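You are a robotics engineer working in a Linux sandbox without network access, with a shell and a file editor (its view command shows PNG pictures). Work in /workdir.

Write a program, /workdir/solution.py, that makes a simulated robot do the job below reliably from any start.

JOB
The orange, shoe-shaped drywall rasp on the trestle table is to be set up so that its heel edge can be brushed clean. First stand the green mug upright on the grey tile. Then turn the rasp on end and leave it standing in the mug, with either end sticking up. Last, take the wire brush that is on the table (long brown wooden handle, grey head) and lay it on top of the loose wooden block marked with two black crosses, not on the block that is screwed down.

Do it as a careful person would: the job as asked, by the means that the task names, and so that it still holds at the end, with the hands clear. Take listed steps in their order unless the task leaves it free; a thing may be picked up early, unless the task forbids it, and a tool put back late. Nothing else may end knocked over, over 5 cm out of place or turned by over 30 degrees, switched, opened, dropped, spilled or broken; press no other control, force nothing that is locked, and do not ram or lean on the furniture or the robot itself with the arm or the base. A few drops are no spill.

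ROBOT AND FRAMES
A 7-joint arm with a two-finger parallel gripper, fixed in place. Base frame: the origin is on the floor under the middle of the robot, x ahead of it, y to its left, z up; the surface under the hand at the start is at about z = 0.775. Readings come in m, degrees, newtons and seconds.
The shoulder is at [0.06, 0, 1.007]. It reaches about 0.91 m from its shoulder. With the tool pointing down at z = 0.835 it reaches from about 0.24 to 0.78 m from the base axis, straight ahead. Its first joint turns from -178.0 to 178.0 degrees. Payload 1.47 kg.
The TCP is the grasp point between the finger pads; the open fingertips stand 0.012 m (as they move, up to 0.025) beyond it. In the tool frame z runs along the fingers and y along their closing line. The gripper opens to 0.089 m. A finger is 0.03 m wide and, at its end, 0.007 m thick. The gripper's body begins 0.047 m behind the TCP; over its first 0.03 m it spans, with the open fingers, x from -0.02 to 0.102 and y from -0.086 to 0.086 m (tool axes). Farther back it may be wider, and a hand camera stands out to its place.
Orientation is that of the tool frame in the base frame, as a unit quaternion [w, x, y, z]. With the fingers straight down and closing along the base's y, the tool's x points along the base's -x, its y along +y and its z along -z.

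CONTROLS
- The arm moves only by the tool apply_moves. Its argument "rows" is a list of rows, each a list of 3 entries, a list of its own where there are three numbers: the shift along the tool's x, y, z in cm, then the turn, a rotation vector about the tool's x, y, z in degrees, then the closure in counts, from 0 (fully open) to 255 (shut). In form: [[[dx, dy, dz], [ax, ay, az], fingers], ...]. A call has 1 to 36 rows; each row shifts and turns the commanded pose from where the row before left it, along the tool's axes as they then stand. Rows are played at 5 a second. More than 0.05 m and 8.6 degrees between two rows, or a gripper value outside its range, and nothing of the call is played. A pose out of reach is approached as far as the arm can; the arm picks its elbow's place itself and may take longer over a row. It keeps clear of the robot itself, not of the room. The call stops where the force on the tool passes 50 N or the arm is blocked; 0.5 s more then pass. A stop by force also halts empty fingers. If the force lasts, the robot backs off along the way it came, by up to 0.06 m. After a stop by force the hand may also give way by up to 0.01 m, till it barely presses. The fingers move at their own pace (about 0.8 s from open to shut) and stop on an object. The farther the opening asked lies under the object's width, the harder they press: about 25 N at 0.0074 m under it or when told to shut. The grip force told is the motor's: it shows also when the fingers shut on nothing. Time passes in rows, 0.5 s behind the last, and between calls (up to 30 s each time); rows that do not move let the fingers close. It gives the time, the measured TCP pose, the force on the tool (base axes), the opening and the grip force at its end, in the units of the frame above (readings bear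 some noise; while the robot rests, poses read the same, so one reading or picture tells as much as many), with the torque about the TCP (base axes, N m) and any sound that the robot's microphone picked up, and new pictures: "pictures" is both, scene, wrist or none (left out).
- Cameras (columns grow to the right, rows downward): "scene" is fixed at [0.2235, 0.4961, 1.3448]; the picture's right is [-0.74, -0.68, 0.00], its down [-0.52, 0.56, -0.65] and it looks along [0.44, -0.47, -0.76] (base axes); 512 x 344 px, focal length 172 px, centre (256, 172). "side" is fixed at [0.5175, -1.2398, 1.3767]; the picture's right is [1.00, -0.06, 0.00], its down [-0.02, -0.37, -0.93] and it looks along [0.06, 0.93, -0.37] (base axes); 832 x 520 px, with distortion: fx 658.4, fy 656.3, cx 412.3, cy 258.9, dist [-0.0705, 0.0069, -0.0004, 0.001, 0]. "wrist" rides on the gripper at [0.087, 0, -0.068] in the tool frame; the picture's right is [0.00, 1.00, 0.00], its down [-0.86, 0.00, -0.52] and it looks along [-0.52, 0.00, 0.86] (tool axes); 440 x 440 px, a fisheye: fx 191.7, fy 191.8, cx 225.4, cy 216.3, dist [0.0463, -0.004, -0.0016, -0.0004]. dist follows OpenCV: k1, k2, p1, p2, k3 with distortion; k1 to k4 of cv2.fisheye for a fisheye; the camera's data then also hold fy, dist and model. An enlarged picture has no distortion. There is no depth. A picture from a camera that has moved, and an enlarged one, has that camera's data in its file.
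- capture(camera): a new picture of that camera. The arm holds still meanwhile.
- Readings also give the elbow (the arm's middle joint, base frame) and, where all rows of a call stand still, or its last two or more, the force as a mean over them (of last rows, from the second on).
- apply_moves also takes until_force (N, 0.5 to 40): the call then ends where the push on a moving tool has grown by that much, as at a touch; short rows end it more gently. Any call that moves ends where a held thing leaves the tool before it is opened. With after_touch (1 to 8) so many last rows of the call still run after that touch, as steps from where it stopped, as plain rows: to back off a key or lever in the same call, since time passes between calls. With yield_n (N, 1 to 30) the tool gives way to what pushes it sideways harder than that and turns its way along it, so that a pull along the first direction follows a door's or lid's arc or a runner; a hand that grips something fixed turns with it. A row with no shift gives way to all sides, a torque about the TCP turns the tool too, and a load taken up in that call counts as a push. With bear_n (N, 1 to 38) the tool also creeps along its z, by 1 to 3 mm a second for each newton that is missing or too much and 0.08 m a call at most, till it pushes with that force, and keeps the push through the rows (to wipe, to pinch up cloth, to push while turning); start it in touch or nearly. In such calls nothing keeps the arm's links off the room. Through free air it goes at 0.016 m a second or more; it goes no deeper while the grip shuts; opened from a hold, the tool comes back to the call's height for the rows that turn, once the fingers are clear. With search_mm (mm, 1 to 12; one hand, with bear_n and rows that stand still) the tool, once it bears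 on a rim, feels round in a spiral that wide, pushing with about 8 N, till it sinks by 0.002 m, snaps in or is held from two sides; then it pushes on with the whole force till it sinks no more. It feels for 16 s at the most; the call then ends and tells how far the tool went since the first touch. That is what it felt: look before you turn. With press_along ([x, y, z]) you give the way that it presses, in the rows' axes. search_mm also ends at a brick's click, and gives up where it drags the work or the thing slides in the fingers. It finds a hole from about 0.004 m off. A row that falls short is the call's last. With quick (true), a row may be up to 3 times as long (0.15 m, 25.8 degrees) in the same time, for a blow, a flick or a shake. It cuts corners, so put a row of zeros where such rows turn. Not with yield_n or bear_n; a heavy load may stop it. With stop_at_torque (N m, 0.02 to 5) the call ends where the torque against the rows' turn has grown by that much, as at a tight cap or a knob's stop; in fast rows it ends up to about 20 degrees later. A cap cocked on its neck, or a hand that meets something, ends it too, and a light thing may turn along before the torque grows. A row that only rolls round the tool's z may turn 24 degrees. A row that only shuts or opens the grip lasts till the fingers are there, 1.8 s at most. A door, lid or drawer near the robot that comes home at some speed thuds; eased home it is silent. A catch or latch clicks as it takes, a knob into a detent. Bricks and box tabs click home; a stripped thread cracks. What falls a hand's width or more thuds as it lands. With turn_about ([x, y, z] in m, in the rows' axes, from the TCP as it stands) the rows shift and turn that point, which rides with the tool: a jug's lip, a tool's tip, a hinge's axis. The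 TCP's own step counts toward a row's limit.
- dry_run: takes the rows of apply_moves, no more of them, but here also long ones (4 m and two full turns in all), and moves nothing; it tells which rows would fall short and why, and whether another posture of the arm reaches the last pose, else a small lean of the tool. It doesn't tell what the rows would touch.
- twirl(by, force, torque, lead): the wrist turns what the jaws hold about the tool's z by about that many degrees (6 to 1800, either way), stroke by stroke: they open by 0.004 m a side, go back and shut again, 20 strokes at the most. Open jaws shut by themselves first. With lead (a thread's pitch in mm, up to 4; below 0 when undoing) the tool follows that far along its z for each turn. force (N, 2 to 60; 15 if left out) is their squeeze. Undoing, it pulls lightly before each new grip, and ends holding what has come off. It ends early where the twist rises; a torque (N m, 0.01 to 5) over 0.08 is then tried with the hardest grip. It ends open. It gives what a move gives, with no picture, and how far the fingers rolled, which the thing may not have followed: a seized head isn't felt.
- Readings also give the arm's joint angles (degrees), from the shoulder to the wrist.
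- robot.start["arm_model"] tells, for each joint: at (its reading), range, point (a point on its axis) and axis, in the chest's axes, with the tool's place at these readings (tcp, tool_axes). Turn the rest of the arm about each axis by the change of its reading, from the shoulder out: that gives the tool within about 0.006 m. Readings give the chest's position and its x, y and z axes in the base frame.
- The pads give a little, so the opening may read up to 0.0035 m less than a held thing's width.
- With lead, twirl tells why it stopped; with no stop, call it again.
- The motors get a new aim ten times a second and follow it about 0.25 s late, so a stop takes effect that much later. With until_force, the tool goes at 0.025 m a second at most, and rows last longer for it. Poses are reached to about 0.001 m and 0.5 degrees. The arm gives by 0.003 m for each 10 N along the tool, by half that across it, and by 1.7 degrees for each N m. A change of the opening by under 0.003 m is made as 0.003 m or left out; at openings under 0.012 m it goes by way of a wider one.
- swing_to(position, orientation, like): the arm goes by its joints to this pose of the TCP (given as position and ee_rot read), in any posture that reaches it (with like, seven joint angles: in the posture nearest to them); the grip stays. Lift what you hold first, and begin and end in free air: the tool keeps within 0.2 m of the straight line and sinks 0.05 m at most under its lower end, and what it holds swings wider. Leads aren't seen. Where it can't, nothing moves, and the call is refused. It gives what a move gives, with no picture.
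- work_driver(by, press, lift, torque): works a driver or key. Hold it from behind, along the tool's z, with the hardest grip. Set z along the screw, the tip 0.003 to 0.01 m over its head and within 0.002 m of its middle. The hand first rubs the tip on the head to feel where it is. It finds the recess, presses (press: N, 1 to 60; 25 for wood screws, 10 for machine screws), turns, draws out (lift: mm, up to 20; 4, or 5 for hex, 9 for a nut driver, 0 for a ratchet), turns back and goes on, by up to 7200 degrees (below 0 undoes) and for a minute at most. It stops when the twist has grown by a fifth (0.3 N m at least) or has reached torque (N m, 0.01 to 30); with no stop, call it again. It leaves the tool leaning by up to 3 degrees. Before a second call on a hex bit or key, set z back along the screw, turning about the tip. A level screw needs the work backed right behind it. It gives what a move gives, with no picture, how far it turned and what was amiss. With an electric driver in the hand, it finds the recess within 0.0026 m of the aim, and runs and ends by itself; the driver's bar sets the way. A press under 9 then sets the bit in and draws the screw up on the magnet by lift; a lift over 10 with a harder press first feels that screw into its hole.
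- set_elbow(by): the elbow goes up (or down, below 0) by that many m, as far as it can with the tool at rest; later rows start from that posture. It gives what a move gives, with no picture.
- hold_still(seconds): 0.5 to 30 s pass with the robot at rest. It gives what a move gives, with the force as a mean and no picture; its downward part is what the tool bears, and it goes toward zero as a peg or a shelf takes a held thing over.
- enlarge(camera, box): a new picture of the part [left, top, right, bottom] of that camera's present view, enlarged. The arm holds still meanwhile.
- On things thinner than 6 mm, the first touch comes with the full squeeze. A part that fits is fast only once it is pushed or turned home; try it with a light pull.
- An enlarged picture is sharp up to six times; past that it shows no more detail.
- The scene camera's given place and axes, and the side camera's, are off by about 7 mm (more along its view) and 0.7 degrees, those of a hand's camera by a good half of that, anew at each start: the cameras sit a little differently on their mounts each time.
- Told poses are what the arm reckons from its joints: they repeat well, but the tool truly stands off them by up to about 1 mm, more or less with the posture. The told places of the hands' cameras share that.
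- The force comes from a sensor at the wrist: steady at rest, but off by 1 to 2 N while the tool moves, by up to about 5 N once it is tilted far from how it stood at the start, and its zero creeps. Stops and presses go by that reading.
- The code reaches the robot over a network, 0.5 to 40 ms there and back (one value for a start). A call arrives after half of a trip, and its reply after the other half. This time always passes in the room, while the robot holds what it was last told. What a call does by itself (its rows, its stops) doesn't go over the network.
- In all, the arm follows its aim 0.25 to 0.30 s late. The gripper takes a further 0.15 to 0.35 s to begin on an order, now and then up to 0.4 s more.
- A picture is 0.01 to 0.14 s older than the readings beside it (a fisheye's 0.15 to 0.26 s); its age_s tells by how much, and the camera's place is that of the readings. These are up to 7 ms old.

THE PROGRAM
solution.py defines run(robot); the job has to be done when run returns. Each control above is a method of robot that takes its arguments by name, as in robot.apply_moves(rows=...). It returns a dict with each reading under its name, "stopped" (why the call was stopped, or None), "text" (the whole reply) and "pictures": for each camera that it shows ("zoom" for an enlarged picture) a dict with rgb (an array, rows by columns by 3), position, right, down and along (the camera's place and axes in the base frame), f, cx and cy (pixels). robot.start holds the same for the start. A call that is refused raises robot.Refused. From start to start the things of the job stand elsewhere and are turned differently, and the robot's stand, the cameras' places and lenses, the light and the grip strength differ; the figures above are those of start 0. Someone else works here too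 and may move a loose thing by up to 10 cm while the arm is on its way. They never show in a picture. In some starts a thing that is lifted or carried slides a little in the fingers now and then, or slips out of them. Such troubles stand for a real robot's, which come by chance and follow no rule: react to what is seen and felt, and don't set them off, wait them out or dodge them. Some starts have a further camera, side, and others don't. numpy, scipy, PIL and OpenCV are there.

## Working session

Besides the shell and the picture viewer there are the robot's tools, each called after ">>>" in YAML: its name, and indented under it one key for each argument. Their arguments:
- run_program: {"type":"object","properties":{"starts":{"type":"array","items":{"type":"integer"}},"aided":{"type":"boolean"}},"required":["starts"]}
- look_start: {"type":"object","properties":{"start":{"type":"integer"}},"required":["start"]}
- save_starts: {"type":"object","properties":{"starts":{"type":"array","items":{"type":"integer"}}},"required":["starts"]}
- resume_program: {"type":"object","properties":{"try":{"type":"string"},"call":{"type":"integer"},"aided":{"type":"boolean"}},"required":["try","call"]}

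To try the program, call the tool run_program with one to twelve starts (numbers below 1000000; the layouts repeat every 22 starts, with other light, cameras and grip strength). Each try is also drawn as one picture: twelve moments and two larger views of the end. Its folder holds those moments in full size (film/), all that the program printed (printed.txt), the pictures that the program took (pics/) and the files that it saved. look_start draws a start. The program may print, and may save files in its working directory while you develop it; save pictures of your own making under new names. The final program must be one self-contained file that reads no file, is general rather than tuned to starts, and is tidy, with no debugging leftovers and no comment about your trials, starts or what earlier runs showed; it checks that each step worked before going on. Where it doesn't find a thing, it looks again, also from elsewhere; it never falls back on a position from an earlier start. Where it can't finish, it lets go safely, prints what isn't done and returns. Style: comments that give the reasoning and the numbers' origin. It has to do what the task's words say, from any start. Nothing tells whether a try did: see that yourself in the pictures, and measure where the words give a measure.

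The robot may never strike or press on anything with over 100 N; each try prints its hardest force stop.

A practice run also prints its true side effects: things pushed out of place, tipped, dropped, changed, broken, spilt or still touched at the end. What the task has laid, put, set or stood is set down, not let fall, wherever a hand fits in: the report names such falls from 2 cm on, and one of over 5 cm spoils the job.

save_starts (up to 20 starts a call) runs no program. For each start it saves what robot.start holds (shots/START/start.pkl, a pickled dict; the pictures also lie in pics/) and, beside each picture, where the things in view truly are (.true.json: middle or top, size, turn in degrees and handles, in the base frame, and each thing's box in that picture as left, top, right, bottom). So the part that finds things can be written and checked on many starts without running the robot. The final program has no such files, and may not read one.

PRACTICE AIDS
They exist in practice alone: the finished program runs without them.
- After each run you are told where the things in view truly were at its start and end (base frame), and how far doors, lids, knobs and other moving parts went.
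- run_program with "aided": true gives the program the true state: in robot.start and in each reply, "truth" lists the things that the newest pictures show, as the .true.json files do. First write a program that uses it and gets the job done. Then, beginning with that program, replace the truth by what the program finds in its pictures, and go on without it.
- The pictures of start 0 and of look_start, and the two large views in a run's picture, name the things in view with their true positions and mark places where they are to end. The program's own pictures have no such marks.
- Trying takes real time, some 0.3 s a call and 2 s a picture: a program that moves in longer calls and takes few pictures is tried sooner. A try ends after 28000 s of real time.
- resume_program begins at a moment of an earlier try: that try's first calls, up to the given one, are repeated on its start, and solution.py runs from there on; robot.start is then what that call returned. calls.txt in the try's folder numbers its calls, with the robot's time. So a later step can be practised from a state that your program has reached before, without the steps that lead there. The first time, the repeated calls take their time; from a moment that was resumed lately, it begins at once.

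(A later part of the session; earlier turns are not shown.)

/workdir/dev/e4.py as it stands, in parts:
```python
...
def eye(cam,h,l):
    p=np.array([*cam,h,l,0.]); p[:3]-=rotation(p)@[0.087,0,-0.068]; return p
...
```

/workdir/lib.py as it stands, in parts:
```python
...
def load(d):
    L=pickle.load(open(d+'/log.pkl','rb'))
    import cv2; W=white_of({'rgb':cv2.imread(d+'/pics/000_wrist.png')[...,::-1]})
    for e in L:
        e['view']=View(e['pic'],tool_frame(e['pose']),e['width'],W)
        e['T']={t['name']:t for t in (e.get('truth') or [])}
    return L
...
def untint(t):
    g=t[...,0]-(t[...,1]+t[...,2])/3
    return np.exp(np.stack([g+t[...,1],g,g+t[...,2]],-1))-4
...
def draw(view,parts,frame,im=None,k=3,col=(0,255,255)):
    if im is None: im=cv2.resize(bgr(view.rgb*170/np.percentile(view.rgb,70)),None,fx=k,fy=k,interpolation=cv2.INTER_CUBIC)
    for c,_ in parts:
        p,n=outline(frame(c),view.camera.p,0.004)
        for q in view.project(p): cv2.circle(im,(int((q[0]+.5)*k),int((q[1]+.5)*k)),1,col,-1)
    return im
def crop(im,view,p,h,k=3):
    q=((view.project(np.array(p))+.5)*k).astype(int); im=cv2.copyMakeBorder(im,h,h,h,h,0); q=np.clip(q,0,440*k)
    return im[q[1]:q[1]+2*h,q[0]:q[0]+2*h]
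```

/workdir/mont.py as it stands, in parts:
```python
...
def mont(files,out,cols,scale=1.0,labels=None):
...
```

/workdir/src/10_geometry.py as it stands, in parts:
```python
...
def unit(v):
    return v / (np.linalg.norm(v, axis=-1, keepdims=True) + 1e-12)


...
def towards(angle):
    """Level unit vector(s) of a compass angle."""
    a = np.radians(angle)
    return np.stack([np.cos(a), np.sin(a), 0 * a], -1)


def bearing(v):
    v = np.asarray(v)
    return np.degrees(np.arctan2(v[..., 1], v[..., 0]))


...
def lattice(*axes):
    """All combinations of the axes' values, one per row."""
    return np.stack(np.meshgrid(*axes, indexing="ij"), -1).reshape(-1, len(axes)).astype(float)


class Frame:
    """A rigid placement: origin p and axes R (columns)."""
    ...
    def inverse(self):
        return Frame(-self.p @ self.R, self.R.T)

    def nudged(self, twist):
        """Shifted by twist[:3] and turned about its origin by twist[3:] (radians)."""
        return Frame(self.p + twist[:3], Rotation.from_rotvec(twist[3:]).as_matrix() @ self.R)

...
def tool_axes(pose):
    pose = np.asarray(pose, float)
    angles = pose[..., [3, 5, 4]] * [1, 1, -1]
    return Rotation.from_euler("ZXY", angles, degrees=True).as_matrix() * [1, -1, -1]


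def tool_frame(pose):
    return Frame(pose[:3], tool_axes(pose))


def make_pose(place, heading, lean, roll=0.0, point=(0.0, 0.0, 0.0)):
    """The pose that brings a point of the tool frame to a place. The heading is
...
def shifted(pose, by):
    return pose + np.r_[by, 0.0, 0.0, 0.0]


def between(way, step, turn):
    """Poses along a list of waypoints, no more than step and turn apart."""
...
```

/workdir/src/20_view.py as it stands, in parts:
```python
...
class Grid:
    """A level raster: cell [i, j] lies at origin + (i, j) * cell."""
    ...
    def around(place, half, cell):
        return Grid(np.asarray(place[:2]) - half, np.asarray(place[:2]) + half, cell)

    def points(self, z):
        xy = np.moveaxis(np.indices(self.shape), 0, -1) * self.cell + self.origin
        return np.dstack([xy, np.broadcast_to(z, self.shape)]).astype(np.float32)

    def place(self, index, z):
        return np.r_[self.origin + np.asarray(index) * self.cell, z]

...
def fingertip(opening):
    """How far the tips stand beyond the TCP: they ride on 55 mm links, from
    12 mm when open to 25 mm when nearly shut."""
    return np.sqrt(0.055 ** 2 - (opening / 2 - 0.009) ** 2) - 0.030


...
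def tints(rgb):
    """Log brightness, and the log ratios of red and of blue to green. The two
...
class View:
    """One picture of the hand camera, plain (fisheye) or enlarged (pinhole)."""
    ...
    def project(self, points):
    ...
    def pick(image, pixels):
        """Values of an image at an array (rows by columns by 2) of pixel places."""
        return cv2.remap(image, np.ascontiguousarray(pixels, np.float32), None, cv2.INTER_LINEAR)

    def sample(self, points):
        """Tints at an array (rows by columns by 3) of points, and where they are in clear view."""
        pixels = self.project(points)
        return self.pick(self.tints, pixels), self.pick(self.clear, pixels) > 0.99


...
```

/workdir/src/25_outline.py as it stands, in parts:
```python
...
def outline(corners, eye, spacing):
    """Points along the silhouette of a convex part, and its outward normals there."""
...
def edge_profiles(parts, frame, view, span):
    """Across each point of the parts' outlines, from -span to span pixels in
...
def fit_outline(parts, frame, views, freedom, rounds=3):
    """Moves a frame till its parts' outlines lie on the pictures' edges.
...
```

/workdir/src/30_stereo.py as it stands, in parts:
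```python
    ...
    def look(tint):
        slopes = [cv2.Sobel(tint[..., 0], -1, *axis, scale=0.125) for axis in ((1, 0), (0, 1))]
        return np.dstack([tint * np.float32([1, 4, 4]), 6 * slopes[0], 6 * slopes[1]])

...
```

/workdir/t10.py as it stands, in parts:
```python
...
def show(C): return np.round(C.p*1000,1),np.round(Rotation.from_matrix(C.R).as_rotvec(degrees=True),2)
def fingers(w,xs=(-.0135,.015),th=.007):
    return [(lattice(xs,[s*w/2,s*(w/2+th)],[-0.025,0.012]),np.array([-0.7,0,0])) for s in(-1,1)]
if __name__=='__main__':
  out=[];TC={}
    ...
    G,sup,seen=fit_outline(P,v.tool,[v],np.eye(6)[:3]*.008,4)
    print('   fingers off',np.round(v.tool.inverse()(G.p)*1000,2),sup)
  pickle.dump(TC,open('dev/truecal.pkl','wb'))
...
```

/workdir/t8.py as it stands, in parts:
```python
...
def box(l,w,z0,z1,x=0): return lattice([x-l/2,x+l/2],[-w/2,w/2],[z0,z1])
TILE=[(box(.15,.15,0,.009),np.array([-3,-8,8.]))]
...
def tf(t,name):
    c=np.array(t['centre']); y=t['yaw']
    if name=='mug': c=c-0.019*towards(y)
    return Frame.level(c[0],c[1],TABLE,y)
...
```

View /workdir/v/a.png

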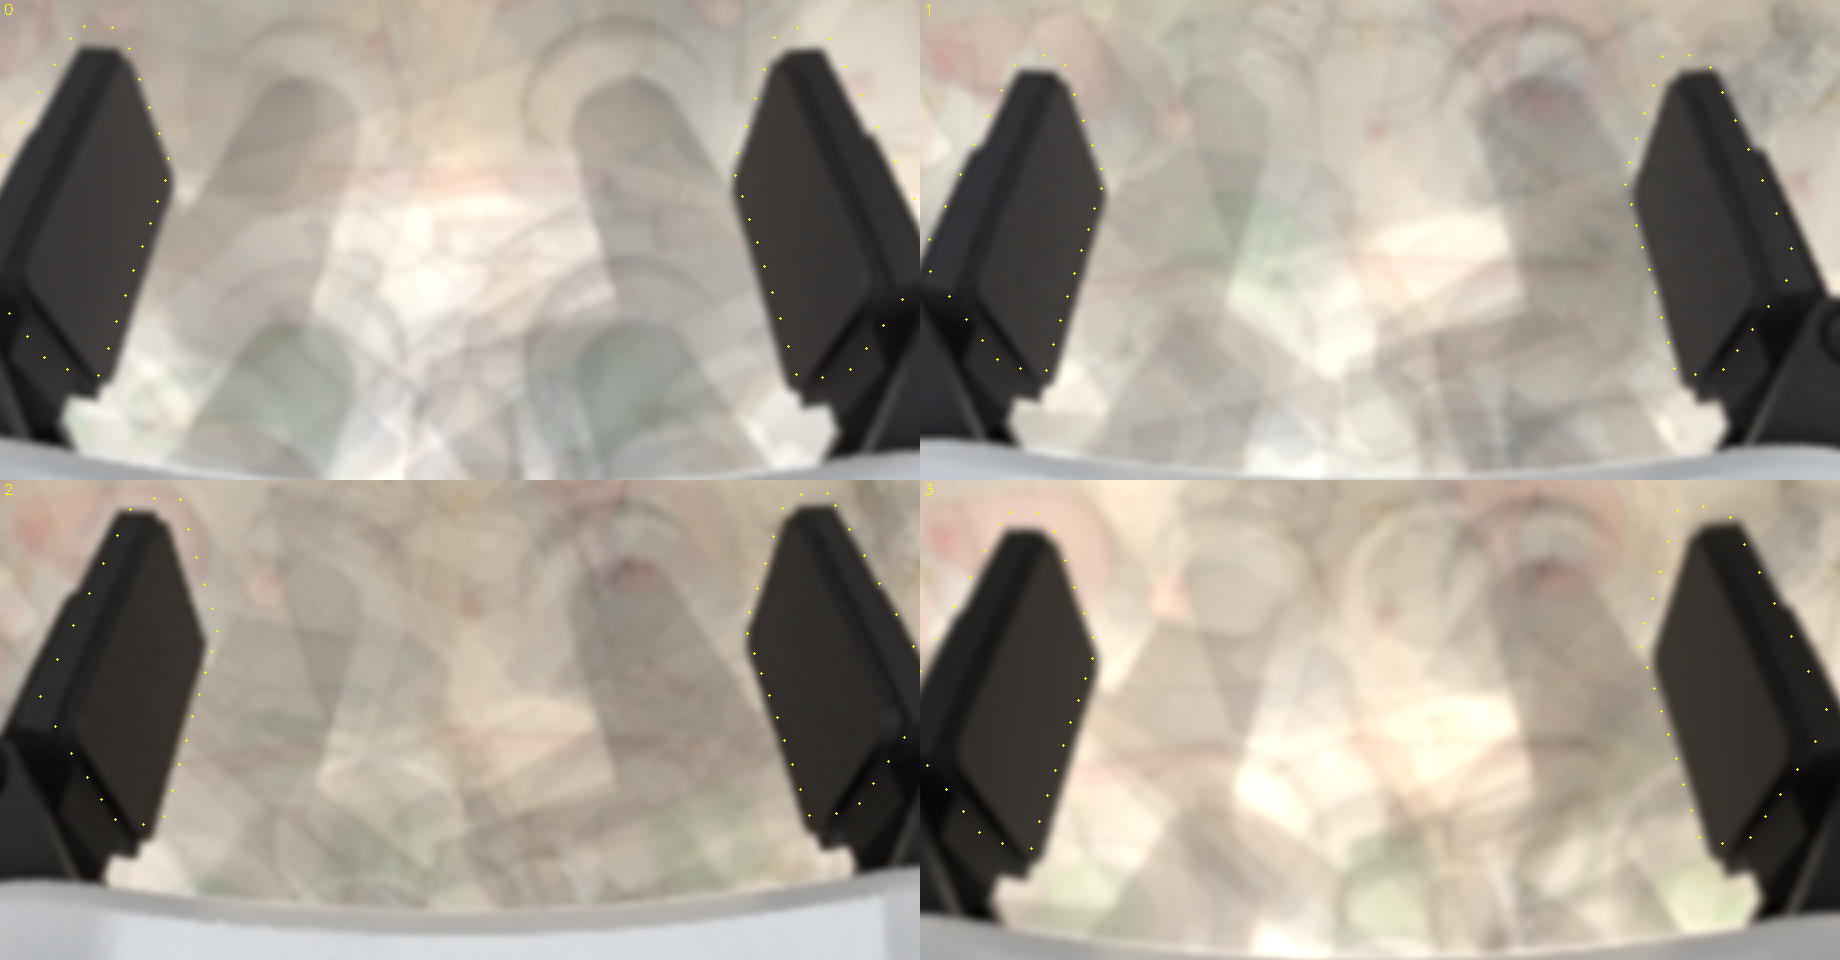

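```bash
cd /workdir && cat > src/50_arm.py <<'E'


# ---------------------------------------------------------------------- arm

class Setback(Exception):
    """A step did not go as planned; it is tried afresh from a new look."""


class Arm:
    """Moves the tool through poses in the base frame."""

    def __init__(self, robot):
        self.robot, self.closure = robot, 0
        self.note(robot.start)

    def note(self, reply):
        w, x, y, z = reply["ee_rot"]
        axes = Rotation.from_quat([x, y, z, w]).as_matrix() * [1, -1, -1]
        heading, roll, pitch = Rotation.from_matrix(axes).as_euler("ZXY", degrees=True)
        self.pose = make_pose(reply["position"], heading, -pitch, roll)
        self.opening, self.reply = reply["width"], reply

    @property
    def tool(self):
        return tool_frame(self.pose)

    def rows(self, poses):
        axes = tool_axes(poses)
        shifts = np.einsum("nij,ni->nj", axes[:-1], np.diff(poses[:, :3], axis=0)) * 100
        turns = Rotation.from_matrix(axes[:-1].swapaxes(1, 2) @ axes[1:]).as_rotvec(degrees=True)
        return [[shift.tolist(), turn.tolist(), self.closure] for shift, turn in zip(shifts, turns)]

    def move(self, *way, step=0.04, turn=7.0, **guard):
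        """Goes through the waypoints; False if the robot stopped short. Two still
        rows at the end let the arm, which lags by 0.3 s, come to rest."""
        poses = between([self.pose, *way], step, turn)
        rows = self.rows(np.vstack([poses, poses[-1], poses[-1]]))
        for first in range(0, len(rows), 36):
            self.note(self.robot.apply_moves(rows=rows[first:first + 36], **guard))
            if self.reply["stopped"]:
                return False
        return True

    def set_opening(self, opening):
        self.closure = int(np.clip(round(255 * (1 - opening / OPEN)), 0, 255))
        self.note(self.robot.apply_moves(rows=[[[0, 0, 0], [0, 0, 0], self.closure]] * 3))

    def swing(self, pose):
        """Goes by the joints into the plain posture: elbow up, wrist unrolled."""
        x, y, z, w = Rotation.from_matrix(tool_axes(pose)).as_quat()
        self.note(self.robot.swing_to(position=pose[:3].tolist(), orientation=[w, x, y, z],
                                      like=[float(bearing(pose)), 0, 0, 110, 0, 40, 0]))


def eye_pose(place, heading, lean=PLUMB):
    """The pose that brings the hand camera to a place."""
    return make_pose(place, heading, lean, point=CAMERA)
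E
cat > build.py <<'E'
import glob,sys
s=''.join(open(f).read() for f in sorted(glob.glob('src/*.py')) if not (len(sys.argv)>1 and sys.argv[1].startswith('dev/e') and 'job' in f))
for extra in sys.argv[1:]: s+='\n\n'+open(extra).read()
open('solution.py','w').write(s); compile(s,'solution.py','exec'); print(len(s.splitlines()),'lines')
E
cat > dev/e5.py <<'E'
import pickle
def run(robot):
    a=Arm(robot); log=[]
    T={t['name']:t for t in robot.start['truth']}
    def shot(tag):
        o=robot.capture(camera='wrist')
        log.append(dict(tag=tag,pic=list(o['pictures'].values())[0],truth=o.get('truth'),pose=a.pose.copy(),width=a.opening,q=a.reply['joint angles']))
    c=np.array(T['floor tile']['centre']); az=bearing(c); c[2]=TABLE
    a.swing(eye_pose(0.55*towards(bearing(a.pose))+[0,0,1.16],bearing(a.pose)))
    a.move(eye_pose(c+[0,0,0.35],az,20))
    for h,l,r,d in [(0,31,0,.2),(0,45,0,.17),(0,10,0,.2),(0,-10,0,.22),(50,0,0,.22),(100,0,0,.21),(140,0,0,.21),(140,-25,0,.22),(100,-40,0,.22),(90,25,0,.2),(45,31,0,.3),(0,20,25,.2),(0,20,-25,.2),(-45,31,0,.3),(-90,25,0,.2),(-100,-40,0,.22),(-140,-25,0,.22),(-140,0,0,.21),(-100,0,0,.21),(-50,0,0,.22)]:
        p=make_pose(c,az+h,l,r,CAMERA+unit(np.array([-.45,0,.89]))*d)
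        p[2]=max(p[2],TABLE+(0.075 if l>-20 else 0.14))
        a.move(shifted(a.pose,[0,0,.02]),shifted(p,[0,0,.02]),p); shot('cal')
        if np.abs(a.pose-p)[:3].max()>0.002: print('short',h,l,r,np.round(a.pose-p,3))
    for lean,op in ((0,OPEN),(0,0.04),(0,0.02),(30,OPEN),(30,0.02),(-30,0.02)):
        a.move(make_pose(c+[0,0,0.06],az+(0 if lean>=0 else 150),lean)); a.set_opening(op)
        a.move(make_pose(c+[0,0,0.045],az+(0 if lean>=0 else 150),lean))
        ok=a.move(shifted(a.pose,[0,0,-0.035]),step=0.001,until_force=2)
        print(lean,a.opening,ok,'tcp over tile mm',round((a.pose[2]-TABLE-0.009)*1000,1),a.reply['wrist_force'],'model',round(1000*(fingertip(a.opening)*np.cos(np.radians(lean))+.015*abs(np.sin(np.radians(lean)))),1))
        a.move(shifted(a.pose,[0,0,0.04]))
    pickle.dump(log,open('log.pkl','wb'))
E
python3 build.py dev/e5.py
```

```text
511 lines
```

>>> run_program:
  starts: [6,10,15,20]
  aided: true

```text
start 6: the program ran to its end; ended at 126 s after 72 calls; force stops 0; side effects: none; picture: runs/007_start6/film.png
truly, at the start (base frame, m): mug middle [0.389, -0.141, 0.822], turned 2.0 degrees; floor tile middle [0.532, -0.038, 0.779], turned -151.0 degrees; drywall rasp middle [0.863, 0.006, 0.798], turned 134.0 degrees; wire brush middle [0.304, -0.27, 0.788], turned 109.0 degrees; marked block middle [0.615, -0.629, 0.794], turned -35.0 degrees; screw gun middle [0.588, -0.389, 0.809], turned 30.0 degrees; screw gun direction switch middle [0.584, -0.375, 0.812], slid to 0.0 (shut 0.0, open 0.008); wire nut middle [0.626, -0.23, 0.788], turned -45.0 degrees; screw gun chuck middle [0.643, -0.295, 0.807], turned to -0.0 degrees (shut 0.0, open 360.0); carpenter pencil middle [0.417, -0.417, 0.779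], turned 45.0 degrees; screw gun trigger middle [0.607, -0.389, 0.809], slid to -0.0 (shut 0.0, open 0.008)
truly, at the end (base frame, m): mug middle [0.389, -0.141, 0.822], turned 2.0 degrees; floor tile middle [0.532, -0.038, 0.779], turned -151.0 degrees; drywall rasp middle [0.863, 0.006, 0.798], turned 134.0 degrees; wire brush middle [0.304, -0.27, 0.788], turned 109.0 degrees; marked block middle [0.615, -0.629, 0.794], turned -35.0 degrees; wire nut middle [0.626, -0.23, 0.788], turned -45.0 degrees; wire nut middle [0.675, -0.244, 0.788], turned -45.0 degrees; screw gun chuck middle [0.643, -0.295, 0.807], turned to -0.0 degrees (shut 0.0, open 360.0); screw gun middle [0.588, -0.389, 0.809], turned 30.0 degrees; screw gun direction switch middle [0.584, -0.375, 0.812], slid to 0.0 (shut 0.0, open 0.008); screw gun trigger middle [0.607, -0.389, 0.809], slid to -0.0 (shut 0.0, open 0.008); single wall box middle [0.806, -0.311, 0.81], turned -35.0 degrees; carpenter pencil middle [0.417, -0.417, 0.779], turned 45.0 degrees; screwdriver middle [0.972, -0.004, 0.787], turned -43.0 degrees; seam tape roll middle [0.955, -0.148, 0.799], turned -45.0 degrees
truly, parts that move: screw gun direction switch slides from 0 (shut) to 8 (open) mm: 0 at the start, 0 to 0 on the way, 0 at the end; screw gun chuck turns from 0 (shut) to 360 (open) degrees: -0 at the start, -0 to -0 on the way, -0 at the end; screw gun trigger slides from 0 (shut) to 8 (open) mm: -0 at the start, -0 to -0 on the way, -0 at the end; third cleat screw slides from 0 (shut) to 16 (open) mm: -0 at the start, -0 to -0 on the way, -0 at the end; second cleat screw slides from 0 (shut) to 10 (open) mm: 0 at the start, 0 to 0 on the way, 0 at the end; first cleat screw slides from 0 (shut) to 10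 (open) mm: 0 at the start, 0 to 0 on the way, 0 at the end; pack five release button turns from 0 (shut) to 12 (open) degrees: -0 at the start, -0 to -0 on the way, -0 at the end
0 0.0889 False tcp over tile mm 12.0 [0.4, 0.2, 0.1] model 12.1
0 0.0399 False tcp over tile mm 24.0 [0.5, -0.1, -0.3] model 23.9
0 0.0201 False tcp over tile mm 25.2 [0.3, 0.2, 0.0] model 25.0
30 0.0889 False tcp over tile mm 18.3 [1.3, -0.6, 0.7] model 17.9
30 0.0198 False tcp over tile mm 29.4 [1.4, -0.9, 1.0] model 29.1
-30 0.0198 False tcp over tile mm 29.6 [0.8, -1.0, 2.2] model 29.1

start 10: the program ran to its end; ended at 125 s after 72 calls; force stops 0; side effects: none; picture: runs/007_start10/film.png
truly, at the start (base frame, m): mug middle [0.422, -0.13, 0.822], turned -92.0 degrees; floor tile middle [0.546, 0.004, 0.779], turned -43.0 degrees; drywall rasp middle [0.838, -0.029, 0.798], turned -34.0 degrees; wire brush middle [0.163, -0.501, 0.788], turned 87.0 degrees; marked block middle [0.606, -0.661, 0.794], turned 142.0 degrees; battery pack middle [0.357, -0.597, 0.861], turned -135.0 degrees; carpenter pencil middle [0.417, -0.417, 0.779], turned 45.0 degrees; table charger switch middle [0.288, -0.641, 0.837], turned to -0.0 degrees (shut 0.0, open 52.0); table charger middle [0.333, -0.615, 0.803], turned -135.0 degrees; chalk line reel middle [0.507, -0.515, 0.792], turned 15.0 degrees; screw gun middle [0.588, -0.389, 0.809], turned 30.0 degrees; screw gun direction switch middle [0.584, -0.374, 0.812], slid to 0.0 (shut 0.0, open 0.008); screw gun trigger middle [0.607, -0.389, 0.809], slid to -0.0 (shut 0.0, open 0.008)
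truly, at the end (base frame, m): mug middle [0.422, -0.13, 0.822], turned -92.0 degrees; floor tile middle [0.546, 0.004, 0.779], turned -43.0 degrees; drywall rasp middle [0.838, -0.029, 0.798], turned -34.0 degrees; wire brush middle [0.163, -0.501, 0.788], turned 87.0 degrees; marked block middle [0.606, -0.661, 0.794], turned 142.0 degrees; wire nut middle [0.626, -0.23, 0.788], turned -45.0 degrees; second cleat screw middle [0.764, -0.155, 0.819], slid to 0.0 (shut 0.0, open 0.01); first cleat screw middle [0.799, -0.12, 0.819], slid to 0.0 (shut 0.0, open 0.01); wire nut middle [0.675, -0.244, 0.788], turned -45.0 degrees; screw gun chuck middle [0.644, -0.295, 0.807], turned to -0.0 degrees (shut 0.0, open 360.0); screw gun direction switch middle [0.584, -0.374, 0.812], slid to 0.0 (shut 0.0, open 0.008); screw gun middle [0.588, -0.389, 0.809], turned 30.0 degrees; screwdriver middle [0.972, -0.003, 0.787], turned -43.0 degrees; screw gun trigger middle [0.607, -0.389, 0.809], slid to -0.0 (shut 0.0, open 0.008); single wall box middle [0.806, -0.311, 0.81], turned -35.0 degrees; seam tape roll middle [0.955, -0.148, 0.799], turned -45.0 degrees
truly, parts that move: table charger switch turns from 0 (shut) to 52 (open) degrees: -0 at the start, -0 to -0 on the way, -0 at the end; screw gun direction switch slides from 0 (shut) to 8 (open) mm: 0 at the start, 0 to 0 on the way, 0 at the end; screw gun trigger slides from 0 (shut) to 8 (open) mm: -0 at the start, -0 to -0 on the way, -0 at the end; screw gun chuck turns from 0 (shut) to 360 (open) degrees: -0 at the start, -0 to -0 on the way, -0 at the end; second cleat screw slides from 0 (shut) to 10 (open) mm: 0 at the start, 0 to 0 on the way, 0 at the end; first cleat screw slides from 0 (shut) to 10 (open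) mm: 0 at the start, 0 to 0 on the way, 0 at the end; third cleat screw slides from 0 (shut) to 16 (open) mm: -0 at the start, -0 to -0 on the way, -0 at the end; pack five release button turns from 0 (shut) to 12 (open) degrees: -0 at the start, -0 to -0 on the way, -0 at the end
0 0.0889 False tcp over tile mm 12.5 [0.2, 0.1, 0.6] model 12.1
0 0.0406 False tcp over tile mm 24.4 [0.3, -0.2, 0.5] model 23.8
0 0.0203 False tcp over tile mm 25.5 [0.3, -0.2, 0.5] model 25.0
30 0.0885 False tcp over tile mm 18.3 [0.5, 0.1, 0.5] model 18.1
30 0.0195 False tcp over tile mm 29.6 [0.3, -0.1, 0.0] model 29.1
-30 0.0195 False tcp over tile mm 29.6 [0.2, 0.3, 0.4] model 29.1

start 15: the program ran to its end; ended at 125 s after 72 calls; force stops 0; side effects: none; picture: runs/007_start15/film.png
truly, at the start (base frame, m): mug middle [0.333, -0.342, 0.822], turned 145.0 degrees; floor tile middle [0.531, -0.094, 0.779], turned -116.0 degrees; drywall rasp middle [0.848, 0.034, 0.798], turned 131.0 degrees; wire brush middle [0.156, -0.484, 0.788], turned -148.0 degrees; marked block middle [0.615, -0.629, 0.794], turned -35.0 degrees; battery pack middle [0.357, -0.597, 0.861], turned -135.0 degrees; pack six release button middle [0.317, -0.638, 0.86], turned to -0.0 degrees (shut 0.0, open 12.0); table charger switch middle [0.288, -0.641, 0.837], turned to -0.0 degrees (shut 0.0, open 52.0); table charger middle [0.333, -0.615, 0.803], turned -135.0 degrees; carpenter pencil middle [0.417, -0.417, 0.779], turned 45.0 degrees
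truly, at the end (base frame, m): mug middle [0.333, -0.342, 0.822], turned 145.0 degrees; floor tile middle [0.487, -0.163, 0.779], turned -116.0 degrees; drywall rasp middle [0.848, 0.034, 0.798], turned 131.0 degrees; wire brush middle [0.156, -0.484, 0.788], turned -148.0 degrees; marked block middle [0.615, -0.629, 0.794], turned -35.0 degrees; wire nut middle [0.626, -0.23, 0.788], turned -45.0 degrees; wire nut middle [0.675, -0.244, 0.788], turned -45.0 degrees; screw gun chuck middle [0.644, -0.295, 0.807], turned to -0.0 degrees (shut 0.0, open 360.0); screw gun middle [0.588, -0.389, 0.809], turned 30.0 degrees; screw gun direction switch middle [0.584, -0.374, 0.812], slid to 0.0 (shut 0.0, open 0.008); screw gun trigger middle [0.607, -0.389, 0.809], slid to -0.0 (shut 0.0, open 0.008); carpenter pencil middle [0.417, -0.417, 0.779], turned 45.0 degrees; single wall box middle [0.806, -0.311, 0.81], turned -35.0 degrees; battery pack middle [0.643, -0.493, 0.812], turned 30.0 degrees; chalk line reel middle [0.507, -0.515, 0.792], turned 15.0 degrees; screwdriver middle [0.972, -0.003, 0.787], turned -43.0 degrees
truly, parts that move: pack six release button turns from 0 (shut) to 12 (open) degrees: -0 at the start, -0 to -0 on the way, -0 at the end; table charger switch turns from 0 (shut) to 52 (open) degrees: -0 at the start, -0 to -0 on the way, -0 at the end; screw gun direction switch slides from 0 (shut) to 8 (open) mm: 0 at the start, 0 to 0 on the way, 0 at the end; screw gun trigger slides from 0 (shut) to 8 (open) mm: -0 at the start, -0 to -0 on the way, -0 at the end; screw gun chuck turns from 0 (shut) to 360 (open) degrees: -0 at the start, -0 to -0 on the way, -0 at the end; third cleat screw slides from 0 (shut) to 16 (open) mm: -0 at the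 start, -0 to -0 on the way, -0 at the end; second cleat screw slides from 0 (shut) to 10 (open) mm: 0 at the start, 0 to 0 on the way, 0 at the end; first cleat screw slides from 0 (shut) to 10 (open) mm: 0 at the start, 0 to 0 on the way, 0 at the end
0 0.0887 False tcp over tile mm 12.3 [0.1, 0.1, 0.3] model 12.1
0 0.04 False tcp over tile mm 24.4 [-0.6, 0.2, 1.3] model 23.9
0 0.02 False tcp over tile mm 25.5 [0.1, 0.1, -0.1] model 25.0
30 0.0887 False tcp over tile mm 18.3 [-0.3, -0.4, 1.2] model 18.0
30 0.0196 False tcp over tile mm 30.0 [-0.2, -0.7, 0.2] model 29.1
-30 0.0196 False tcp over tile mm 29.6 [-0.4, -0.5, 0.1] model 29.1

start 20: the program ran to its end; ended at 128 s after 72 calls; force stops 0; side effects: none; picture: runs/007_start20/film.png
truly, at the start (base frame, m): mug middle [0.387, 0.162, 0.822], turned -107.0 degrees; floor tile middle [0.451, 0.365, 0.779], turned -126.0 degrees; drywall rasp middle [0.583, 0.577, 0.798], turned -133.0 degrees; wire brush middle [0.451, -0.214, 0.788], turned -179.0 degrees; marked block middle [0.912, -0.039, 0.794], turned -177.0 degrees; battery pack middle [0.675, -0.17, 0.861], turned -90.0 degrees; carpenter pencil middle [0.59, 0.0, 0.779], turned 90.0 degrees; table charger switch middle [0.657, -0.25, 0.837], turned to -0.0 degrees (shut 0.0, open 52.0); table charger middle [0.67, -0.2, 0.803], turned -90.0 degrees; chalk line reel middle [0.723, -0.005, 0.792], turned 60.0 degrees; screw gun middle [0.691, 0.141, 0.809], turned 75.0 degrees; screw gun direction switch middle [0.678, 0.148, 0.812], slid to 0.0 (shut 0.0, open 0.008)
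truly, at the end (base frame, m): mug middle [0.387, 0.162, 0.822], turned -107.0 degrees; floor tile middle [0.451, 0.365, 0.779], turned -126.0 degrees; drywall rasp middle [0.583, 0.577, 0.798], turned -133.0 degrees; wire brush middle [0.451, -0.214, 0.788], turned -179.0 degrees; marked block middle [0.912, -0.039, 0.794], turned -177.0 degrees; wire nut middle [0.605, 0.28, 0.788], turned 0.0 degrees; second cleat screw middle [0.65, 0.43, 0.819], slid to 0.0 (shut 0.0, open 0.01); wire nut middle [0.65, 0.305, 0.788], turned 0.0 degrees; first cleat screw middle [0.65, 0.48, 0.819], slid to 0.0 (shut 0.0, open 0.01); screw gun chuck middle [0.664, 0.246, 0.807], turned to -0.0 degrees (shut 0.0, open 360.0); screw gun direction switch middle [0.678, 0.148, 0.812], slid to 0.0 (shut 0.0, open 0.008); screw gun middle [0.691, 0.141, 0.809], turned 75.0 degrees; single wall box middle [0.79, 0.35, 0.81], turned 10.0 degrees; screwdriver middle [0.69, 0.685, 0.787], turned 2.0 degrees; seam tape roll middle [0.78, 0.57, 0.799], turned 0.0 degrees; carpenter pencil middle [0.59, 0.0, 0.779], turned 90.0 degrees
truly, parts that move: table charger switch turns from 0 (shut) to 52 (open) degrees: -0 at the start, -0 to -0 on the way, -0 at the end; screw gun direction switch slides from 0 (shut) to 8 (open) mm: 0 at the start, 0 to 0 on the way, 0 at the end; second cleat screw slides from 0 (shut) to 10 (open) mm: 0 at the start, 0 to 0 on the way, 0 at the end; screw gun chuck turns from 0 (shut) to 360 (open) degrees: -0 at the start, -0 to -0 on the way, -0 at the end; first cleat screw slides from 0 (shut) to 10 (open) mm: 0 at the start, 0 to 0 on the way, 0 at the end; pack five release button turns from 0 (shut) to 12 (open) degrees: -0 at the start, -0 to -0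 on the way, -0 at the end; third cleat screw slides from 0 (shut) to 16 (open) mm: -0 at the start, -0 to -0 on the way, -0 at the end; screw gun trigger slides from 0 (shut) to 8 (open) mm: -0 at the start, -0 to -0 on the way, -0 at the end
0 0.0888 False tcp over tile mm 12.1 [0.2, -0.4, 0.1] model 12.1
0 0.0404 False tcp over tile mm 24.0 [0.0, -0.2, 0.2] model 23.8
0 0.0204 False tcp over tile mm 25.1 [0.1, -0.3, 0.1] model 25.0
30 0.0888 False tcp over tile mm 17.6 [1.0, 0.0, -0.5] model 18.0
30 0.02 False tcp over tile mm 28.7 [0.6, -0.2, -0.1] model 29.1
-30 0.02 False tcp over tile mm 29.1 [1.4, 0.0, -1.0] model 29.1
```

```bash
cd /workdir && cat > t11.py <<'E'
from t10 import *
def handeye(L,C,extra=False):
    dF=np.zeros(3); size=0.15; fs=0; mid=np.zeros(2)
    f0=L[0]['view'].focal.copy(); m0=L[0]['view'].middle.copy()
    for it,span in enumerate((14,8,4,3,3)):
        rows=[]
        for e in L:
            v=e['view']; v.camera=v.told*C; v.focal=f0*np.float32(1+fs); v.middle=(m0+mid).astype(np.float32)
            if 'floor tile' not in e['T'] or e['T']['floor tile']['centre']!=L[-1]['T']['floor tile']['centre']: continue
            F=tf(e['T']['floor tile'],'').nudged(np.r_[dF[:2],0,0,0,dF[2]])
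            P=[(box(size,size,0,.009),np.array([-0.7,-1.5,1.5]))]
            for p,n,pr in edge_profiles(P,F,v,span):
                k=pr.argmax(1); ok=(pr.max(1)>0.15)&(k>0)&(k<4*span)
                pr2=np.maximum(pr-0.7*pr.max(1,keepdims=True),0); off=((pr2*np.arange(4*span+1)).sum(1)/(pr2.sum(1)+1e-9)-2*span)/2
                p,n,off=p[ok],n[ok],off[ok]
                pl=(p-v.camera.p)@v.camera.R; nl=n@v.camera.R
                px=v.project(p); npx=unit(v.project(p+unit(n)*0.001)-px)
                rows.append(np.c_[-nl,-np.cross(pl,nl),n[:,:2],np.cross(p-F.p,n)[:,2],(n[:,:2]*(p-F.p)[:,:2]).sum(1)/size,((px-v.middle)*npx).sum(1)*extra,npx*extra,off])
        A=np.vstack(rows)
        r=least_squares(lambda t:np.r_[A[:,:-1]@t-A[:,-1],t*1e-3],np.zeros(A.shape[1]-1),loss='cauchy',f_scale=0.7,x_scale=.01)
        C=C*Frame([0,0,0]).nudged(r.x[:6]); dF+=r.x[6:9]; size+=r.x[9]; fs+=r.x[10]; mid+=r.x[11:]
    print('   dF',np.round(dF*1000,1),'size',round(size*1000,1),'f',round(fs,4),'mid',np.round(mid,2),'res',round(np.median(np.abs(r.fun)),3),len(A))
    return C
if __name__=='__main__':
  out=[];TC={}
  for s in (6,10,15,20):
    L=load(f'runs/007_start{s}'); V=[e['view'] for e in L]
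    print(s,{k:L[0]['pic'][k] for k in('f','fy','cx','cy')})
    for extra in (True,False):
        for e in L: e['view'].focal=np.float32([e['pic']['f'],e['pic']['fy']]); e['view'].middle=np.float32([e['pic']['cx'],e['pic']['cy']])-.5
        T=handeye(L,Frame([0,0,0]),extra); TC[s]=(T.p,T.R)
        v=copy.copy(V[0]); v.tints=np.mean([w.tints for w in V],0); v.rgb=untint(v.tints); v.clear=np.ones_like(v.clear); v.camera=v.told*T
        P=fingers(L[0]['width'])
        G,sup,seen=fit_outline(P,v.tool,[v],np.eye(6)[:3]*.008,4)
        print('  ',*show(T),'fingers off',np.round(v.tool.inverse()(G.p)*1000,2),round(sup,2))
    out.append(draw(v,P,v.tool,k=4)[240*4:360*4,110*4:340*4])
  pickle.dump(TC,open('dev/truecal7.pkl','wb'))
  mont(out,'v/a.png',2,.8)
E
python3 t11.py
```

```text
6 {'f': 191.7, 'fy': 191.8, 'cx': 225.4, 'cy': 216.3}
   dF [-0.1 -1.3  1.3] size 154.2 f -0.0567 mid [-0.39 -9.72] res 0.42 2898
   [-3.3 -4.  -1.3] [ 2.14  0.38 -0.07] fingers off [ 1.98 -0.04 -2.44] 0.88
   dF [-0.2 -1.3 -0.4] size 150.9 f 0.0 mid [0. 0.] res 0.481 2884
   [ -2.7  -1.7 -10.2] [-0.36  0.36  0.04] fingers off [ 2.79  0.22 -5.07] 0.88
10 {'f': 191.7, 'fy': 191.8, 'cx': 225.4, 'cy': 216.3}
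   dF [0.  1.9 8.4] size 153.4 f -0.0399 mid [ -2.62 -10.78] res 0.313 2889
   [-0.8 -2.2 -1. ] [ 2.44 -0.73  0.52] fingers off [ 2.18 -1.14 -3.6 ] 0.88
   dF [-0.   1.8  6.9] size 150.6 f 0.0 mid [0. 0.] res 0.38 2891
   [-0.1 -0.5 -6.6] [-0.47 -0.1   0.61] fingers off [ 2.8  -0.94 -5.05] 0.87
15 {'f': 191.7, 'fy': 191.8, 'cx': 225.4, 'cy': 216.3}
   dF [ 1.3  1.  -2.8] size 153.9 f -0.023 mid [-0.49 -5.14] res 0.272 3056
   [-2.1 -2.2 -4.9] [ 1.38 -0.31  0.03] fingers off [ 3.9  -0.24 -6.21] 0.85
   dF [ 1.3  1.  -3.3] size 152.4 f 0.0 mid [0. 0.] res 0.287 3061
   [-2.  -1.5 -8.1] [-0.02 -0.19  0.05] fingers off [ 3.94 -0.2  -6.71] 0.76
20 {'f': 191.7, 'fy': 191.8, 'cx': 225.4, 'cy': 216.3}
   dF [-0.8 -1.3 -5.5] size 153.1 f -0.0236 mid [-2.2  -6.26] res 0.244 3087
   [ 0.7 -1.1 -0.5] [ 1.45 -0.24 -0.09] fingers off [ 1.58 -0.13 -5.78] 0.83
   dF [-0.9 -1.3 -5.7] size 151.2 f 0.0 mid [0. 0.] res 0.276 3088
   [ 0.9 -0.1 -3.4] [-0.2   0.38 -0.05] fingers off [ 1.58 -0.13 -5.78] 0.81
```

```bash
cd /workdir && cat > t12.py <<'E'
from t10 import *
TC=pickle.load(open('dev/truecal7.pkl','rb'))
out=[]
for s in (6,20):
    L=load(f'runs/007_start{s}'); C=Frame(*TC[s])
    for k in (0,1,3,6,8,11):
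        e=L[k]; v=e['view']; v.camera=v.told*C; F=tf(e['T']['floor tile'],'')
        out.append(crop(draw(v,TILE,F,k=2),v,F.p,230,k=2))
mont(out,'v/a.png',4)
E
python3 t12.py; python3 -c "
import json;print(open('runs/007_start6/pics/'+sorted(f for f in __import__('os').listdir('runs/007_start6/pics') if f.endswith('wrist.json'))[1]).read())"
```

```text
{"position": [0.5181, -0.0374, 0.9747], "right": [-0.0713, -0.9974, -0.0017], "down": [-0.9974, 0.0713, 0.0059], "along": [-0.0058, 0.0021, -1.0], "f": 191.7, "cx": 225.4, "cy": 216.3, "fy": 191.8, "dist": [0.0463, -0.004, -0.0016, -0.0004], "model": "fisheye", "age_s": 0.196}
```

View /workdir/v/a.png

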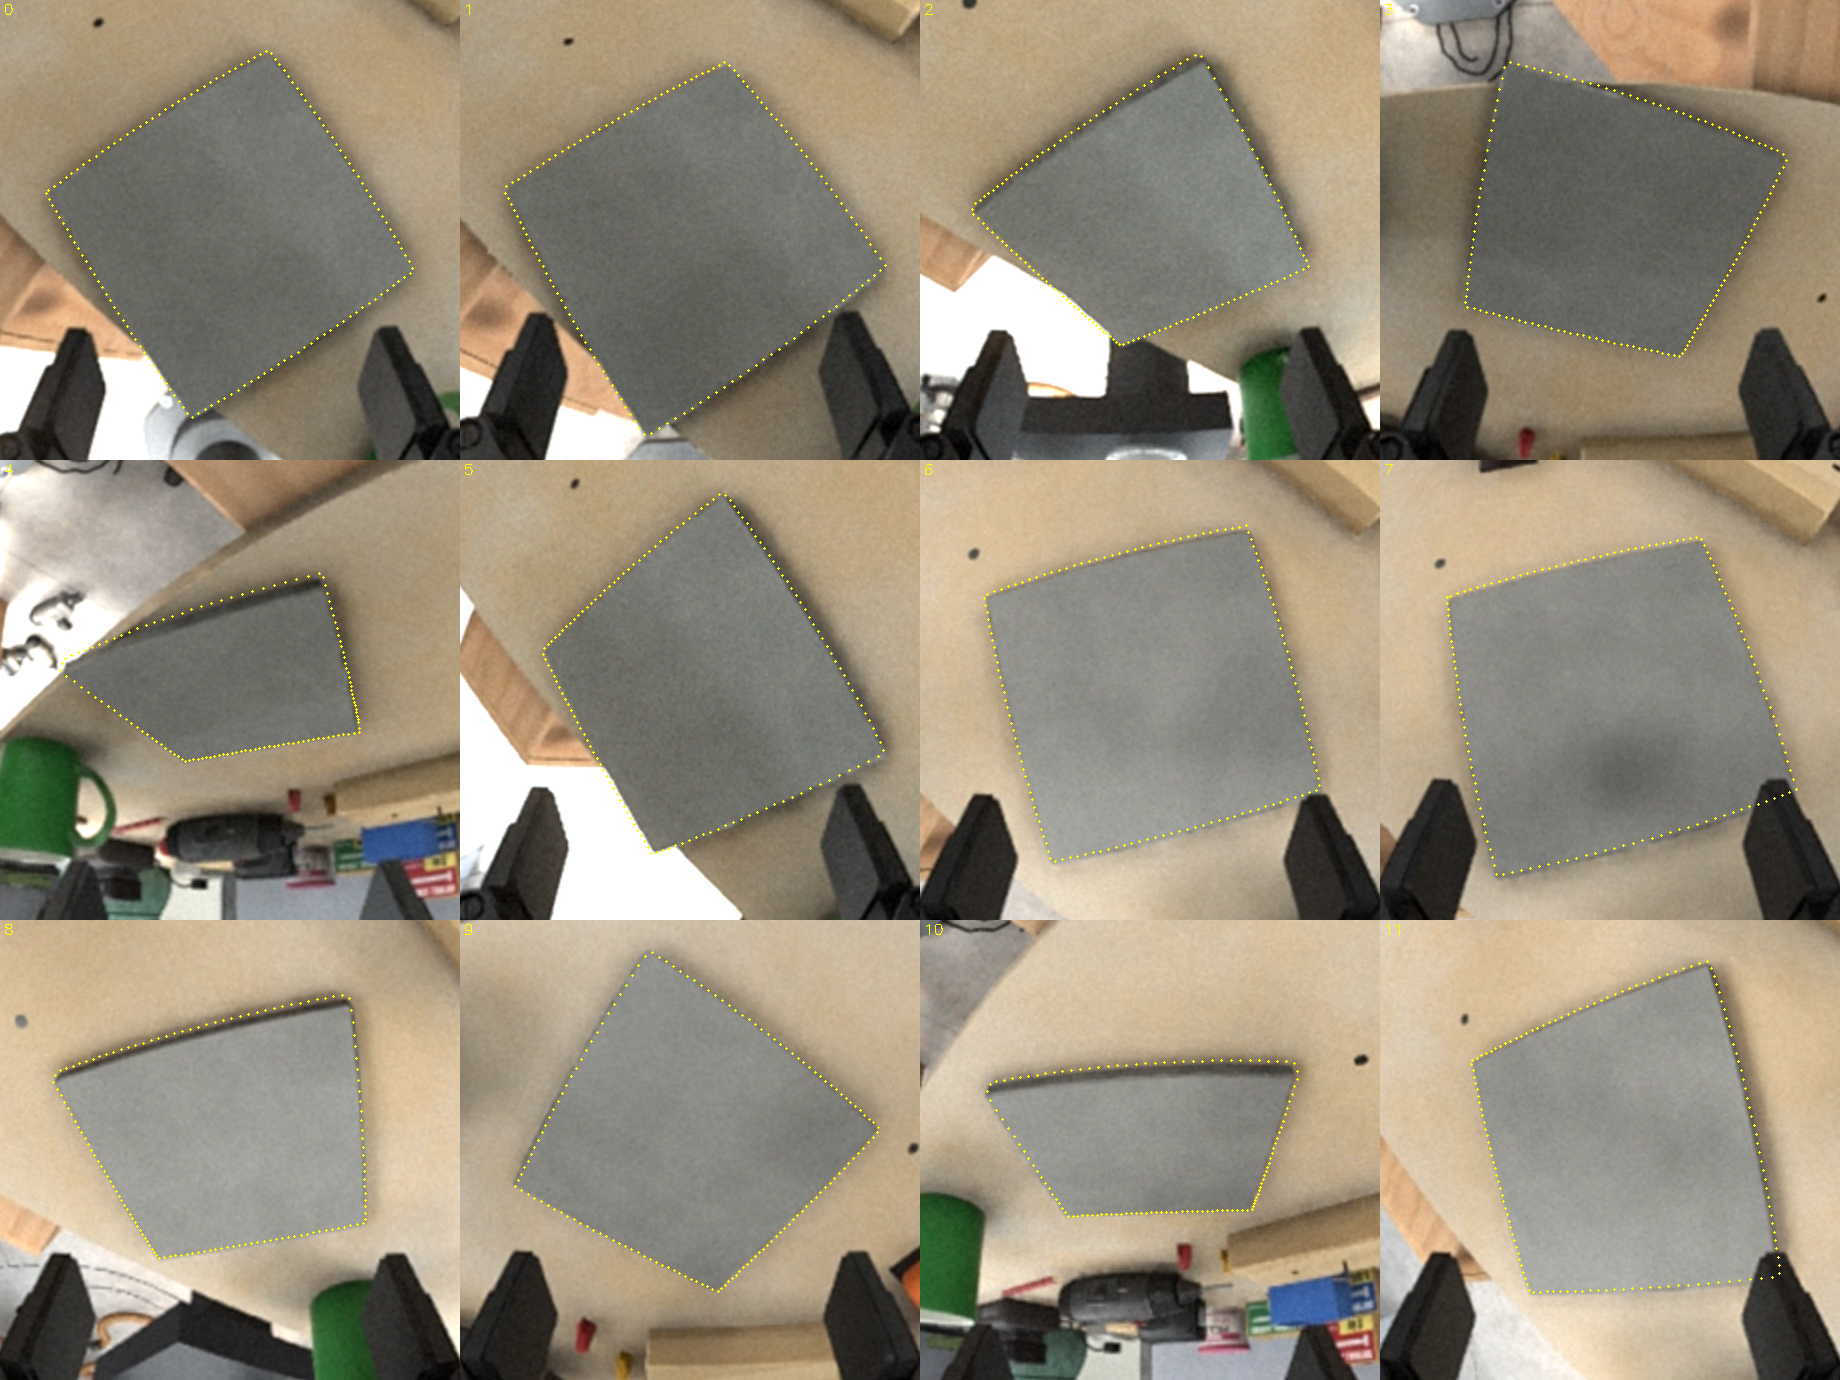

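```bash
cd /workdir && cat > t12.py <<'E'
from t10 import *
TC=pickle.load(open('dev/truecal7.pkl','rb'))
def spots(v,g,z):
    t,ok=v.sample(g.points(z)); s=t[...,0]
    d=(cv2.GaussianBlur(s,(0,0),8)-cv2.GaussianBlur(s,(0,0),1.5))*cv2.erode(ok.astype(np.uint8),np.ones((21,21)))
    return d,s
out=[];R={}
for s in (6,10,15,20):
    L=load(f'runs/007_start{s}'); C=Frame(*TC[s]); V=[e['view'] for e in L]
    for v in V: v.camera=v.told*C
    g=Grid.around(L[0]['T']['floor tile']['centre'],0.25,0.001)
    D=[spots(v,g,TABLE)[0] for v in V]
    m=np.median([cv2.dilate(d,np.ones((5,5))) for d in D],0)
    m=cv2.GaussianBlur(m,(0,0),2); m=m-np.maximum(cv2.morphologyEx(m,cv2.MORPH_OPEN,np.ones((1,21))),cv2.morphologyEx(m,cv2.MORPH_OPEN,np.ones((21,1))))
    ij=np.unravel_index(m.argmax(),m.shape); P=g.place(ij,TABLE); print(s,P,m.max())
    obs=[]
    for v in V:
        gg=Grid.around(P,0.02,0.00025); t,ok=v.sample(gg.points(TABLE))
        if not ok.all() or unit(v.camera.p-P)[2]<0.55: continue
        sh=np.exp(t[...,0]); d=np.median(sh)-sh; d[:40]=d[-40:]=0; d[:,:40]=d[:,-40:]=0
        if d.max()<0.25*np.median(sh): continue
        w=np.maximum(d-0.4*d.max(),0); q=gg.place(ndimage.center_of_mass(w),TABLE)
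        obs.append((v,v.camera.inverse()(q)))
    for free in (0,1):
        def res(t):
            C=Frame([0,0,0]).nudged(t[:6]); X=P+t[6:9]*[1,1,free]
            return np.concatenate([(unit((v.told*C).inverse()(X))-unit(l))*192 for v,l in obs]+[t*1e-3])
        r=least_squares(res,np.zeros(9),loss='cauchy',f_scale=.5,x_scale=.01); T=Frame([0,0,0]).nudged(r.x[:6])
        sd=np.sqrt(np.diag(np.linalg.inv(r.jac.T@r.jac)))*np.std(r.fun)
        v=copy.copy(V[0]); v.tints=np.mean([w.tints for w in V],0); v.rgb=untint(v.tints); v.clear=np.ones_like(v.clear); v.camera=v.told*T
        Pf=fingers(L[0]['width']); G,sup,seen=fit_outline(Pf,v.tool,[v],np.eye(6)[:3]*.008,4)
        print('  ',len(obs),'rms',round(np.std(r.fun),2),*show(T),'dz',round(r.x[8]*1000,1),'sd',np.round(sd[:3]*1000,1),'fingers off',np.round(v.tool.inverse()(G.p)*1000,1))
        if not free: R[s]=(T.p,T.R); out.append(draw(v,Pf,v.tool,k=4)[240*4:360*4,110*4:340*4])
pickle.dump(R,open('dev/truecal7b.pkl','wb'))
mont(out,'v/a.png',2,.8)
E
python3 t12.py
```

```text
6 [0.672 0.035 0.775] 0.64806986
   13 rms 0.08 [-3.  -2.1 -7.4] [-0.23  0.39  0.18] dz 0.0 sd [0.2 0.2 0.6] fingers off [ 1.7 -0.3 -2.1]
   13 rms 0.07 [-2.7 -1.8 -8. ] [-0.17  0.35  0.17] dz 0.4 sd [0.2 0.2 0.5] fingers off [ 1.7 -0.  -2.9]
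10 [0.673 0.038 0.775] 0.588358
   13 rms 0.16 [-0.9 -1.2 -4.1] [-0.41  0.04  0.66] dz 0.0 sd [0.4 0.5 1.4] fingers off [ 2.  -1.6 -2.4]
   13 rms 0.12 [-0.5  0.1 -6. ] [-0.18 -0.05  0.59] dz 1.0 sd [0.3 0.4 1. ] fingers off [ 2.1 -1.4 -4.4]
15 [0.676 0.039 0.775] 0.652229
   11 rms 0.15 [-2.7 -1.7 -5.9] [ 0.15 -0.03 -0.1 ] dz 0.0 sd [0.6 0.3 1. ] fingers off [ 3.3 -0.5 -4.5]
   11 rms 0.14 [-2.7 -1.  -6.4] [ 0.27 -0.05 -0.03] dz 0.9 sd [0.5 0.4 0.9] fingers off [ 3.  -0.6 -5.2]
20 [0.449 0.5   0.775] 0.51559573
   16 rms 0.26 [ 1.2 -0.7 -2. ] [-0.13  0.22  0.4 ] dz 0.0 sd [0.9 0.6 1.9] fingers off [ 1.5 -0.5 -4.5]
   16 rms 0.16 [ 1.4  0.3 -2.6] [-0.02  0.15  0.48] dz 1.4 sd [0.5 0.3 1. ] fingers off [ 1.3 -0.6 -5.7]
```

```bash
cd /workdir && cat > t13.py <<'E'
from t10 import *
from scipy.optimize import minimize
TC=pickle.load(open('dev/truecal7b.pkl','rb'))
VS=[]
for s in (6,10,15,20):
    L=load(f'runs/007_start{s}'); V=[e['view'] for e in L]
    v=copy.copy(V[0]); v.tints=np.mean([w.tints for w in V],0); v.rgb=untint(v.tints); v.clear=np.ones_like(v.clear); v.camera=v.told*Frame(*TC[s])
    v.tints=v.tints.copy(); v.tints[...,0]=np.exp(v.tints[...,0])/100
    VS.append(v)
def model(p): 
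    x0,x1,y0,y1,z=p/1000
    return [(lattice((x0,x1),[s*y0,s*y1],[-0.02,z]),np.array([-1.,0,0])) for s in(-1,1)]
def res(q):
    out=[]
    for k,v in enumerate(VS):
        F=v.tool*Frame(q[5+3*k:8+3*k]/1000); x0,x1,y0,y1,z=q[:5]/1000
        for s in(-1,1):
            segs=[([x1,y1,z-.010],[x1,y1,z-.002],6),([x1,y1-.0015,z],[x1,y0+.003,z],4),([x1-.005,y0,z],[x0+.003,y0,z],8),([x0,y0,z-.004],[x0,y0,z-.03],8)]
            for a,b,n in segs:
                P=F(np.linspace(a,b,n)*[1,s,1]); px=v.project(P); tg=unit(px[-1]-px[0]); nr=np.array([tg[1],-tg[0]])
                pr=View.pick(v.tints[...,0].copy(),px[:,None]+nr*np.arange(-7,7.1,.25)[:,None]); g=np.abs(np.diff(pr,axis=1))**3
                out.append((g*(np.arange(56)*.25-6.875)).sum(1)/g.sum(1))
    return np.concatenate(out+[q[5:]*0.3])
r=least_squares(res,np.r_[-13.5,15,44.4,51.4,9,np.zeros(12)],diff_step=None,jac='3-point',x_scale=1,loss='soft_l1',f_scale=.5) if 0 else None
q=np.r_[-13.5,15,44.4,51.4,9,np.zeros(12)]
for it in range(8):
    f=res(q); J=np.array([(res(q+np.eye(17)[i]*.3)-res(q-np.eye(17)[i]*.3))/.6 for i in range(17)]).T
    q-=np.linalg.lstsq(J,f,rcond=1e-3)[0]
print(np.round(q[:5],2),np.round(q[5:].reshape(-1,3),1),np.std(res(q)))
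out=[]
for k,v in enumerate(VS):
    im=cv2.resize(bgr(v.rgb*1.6),None,fx=8,fy=8,interpolation=cv2.INTER_CUBIC)
    for c,_ in model(q[:5]):
        p,n=outline((v.tool*Frame(q[5+3*k:8+3*k]/1000))(c),v.camera.p,0.001)
        for u in v.project(p): cv2.circle(im,(int((u[0]+.5)*8),int((u[1]+.5)*8)),1,(0,255,255),-1)
    out+= [crop(im,v,v.tool([0,s*.046,0]),220,8) for s in(-1,1)]
mont(out,'v/a.png',4)
E
python3 t13.py
```

```text
[-12.06  16.73  43.93  51.3    9.48] [[-0.5 -0.1  1.4]
 [ 0.1 -1.6  1.1]
 [ 1.2 -0.4 -1.2]
 [-0.4 -0.5 -1.4]] 0.19627362205744198
```

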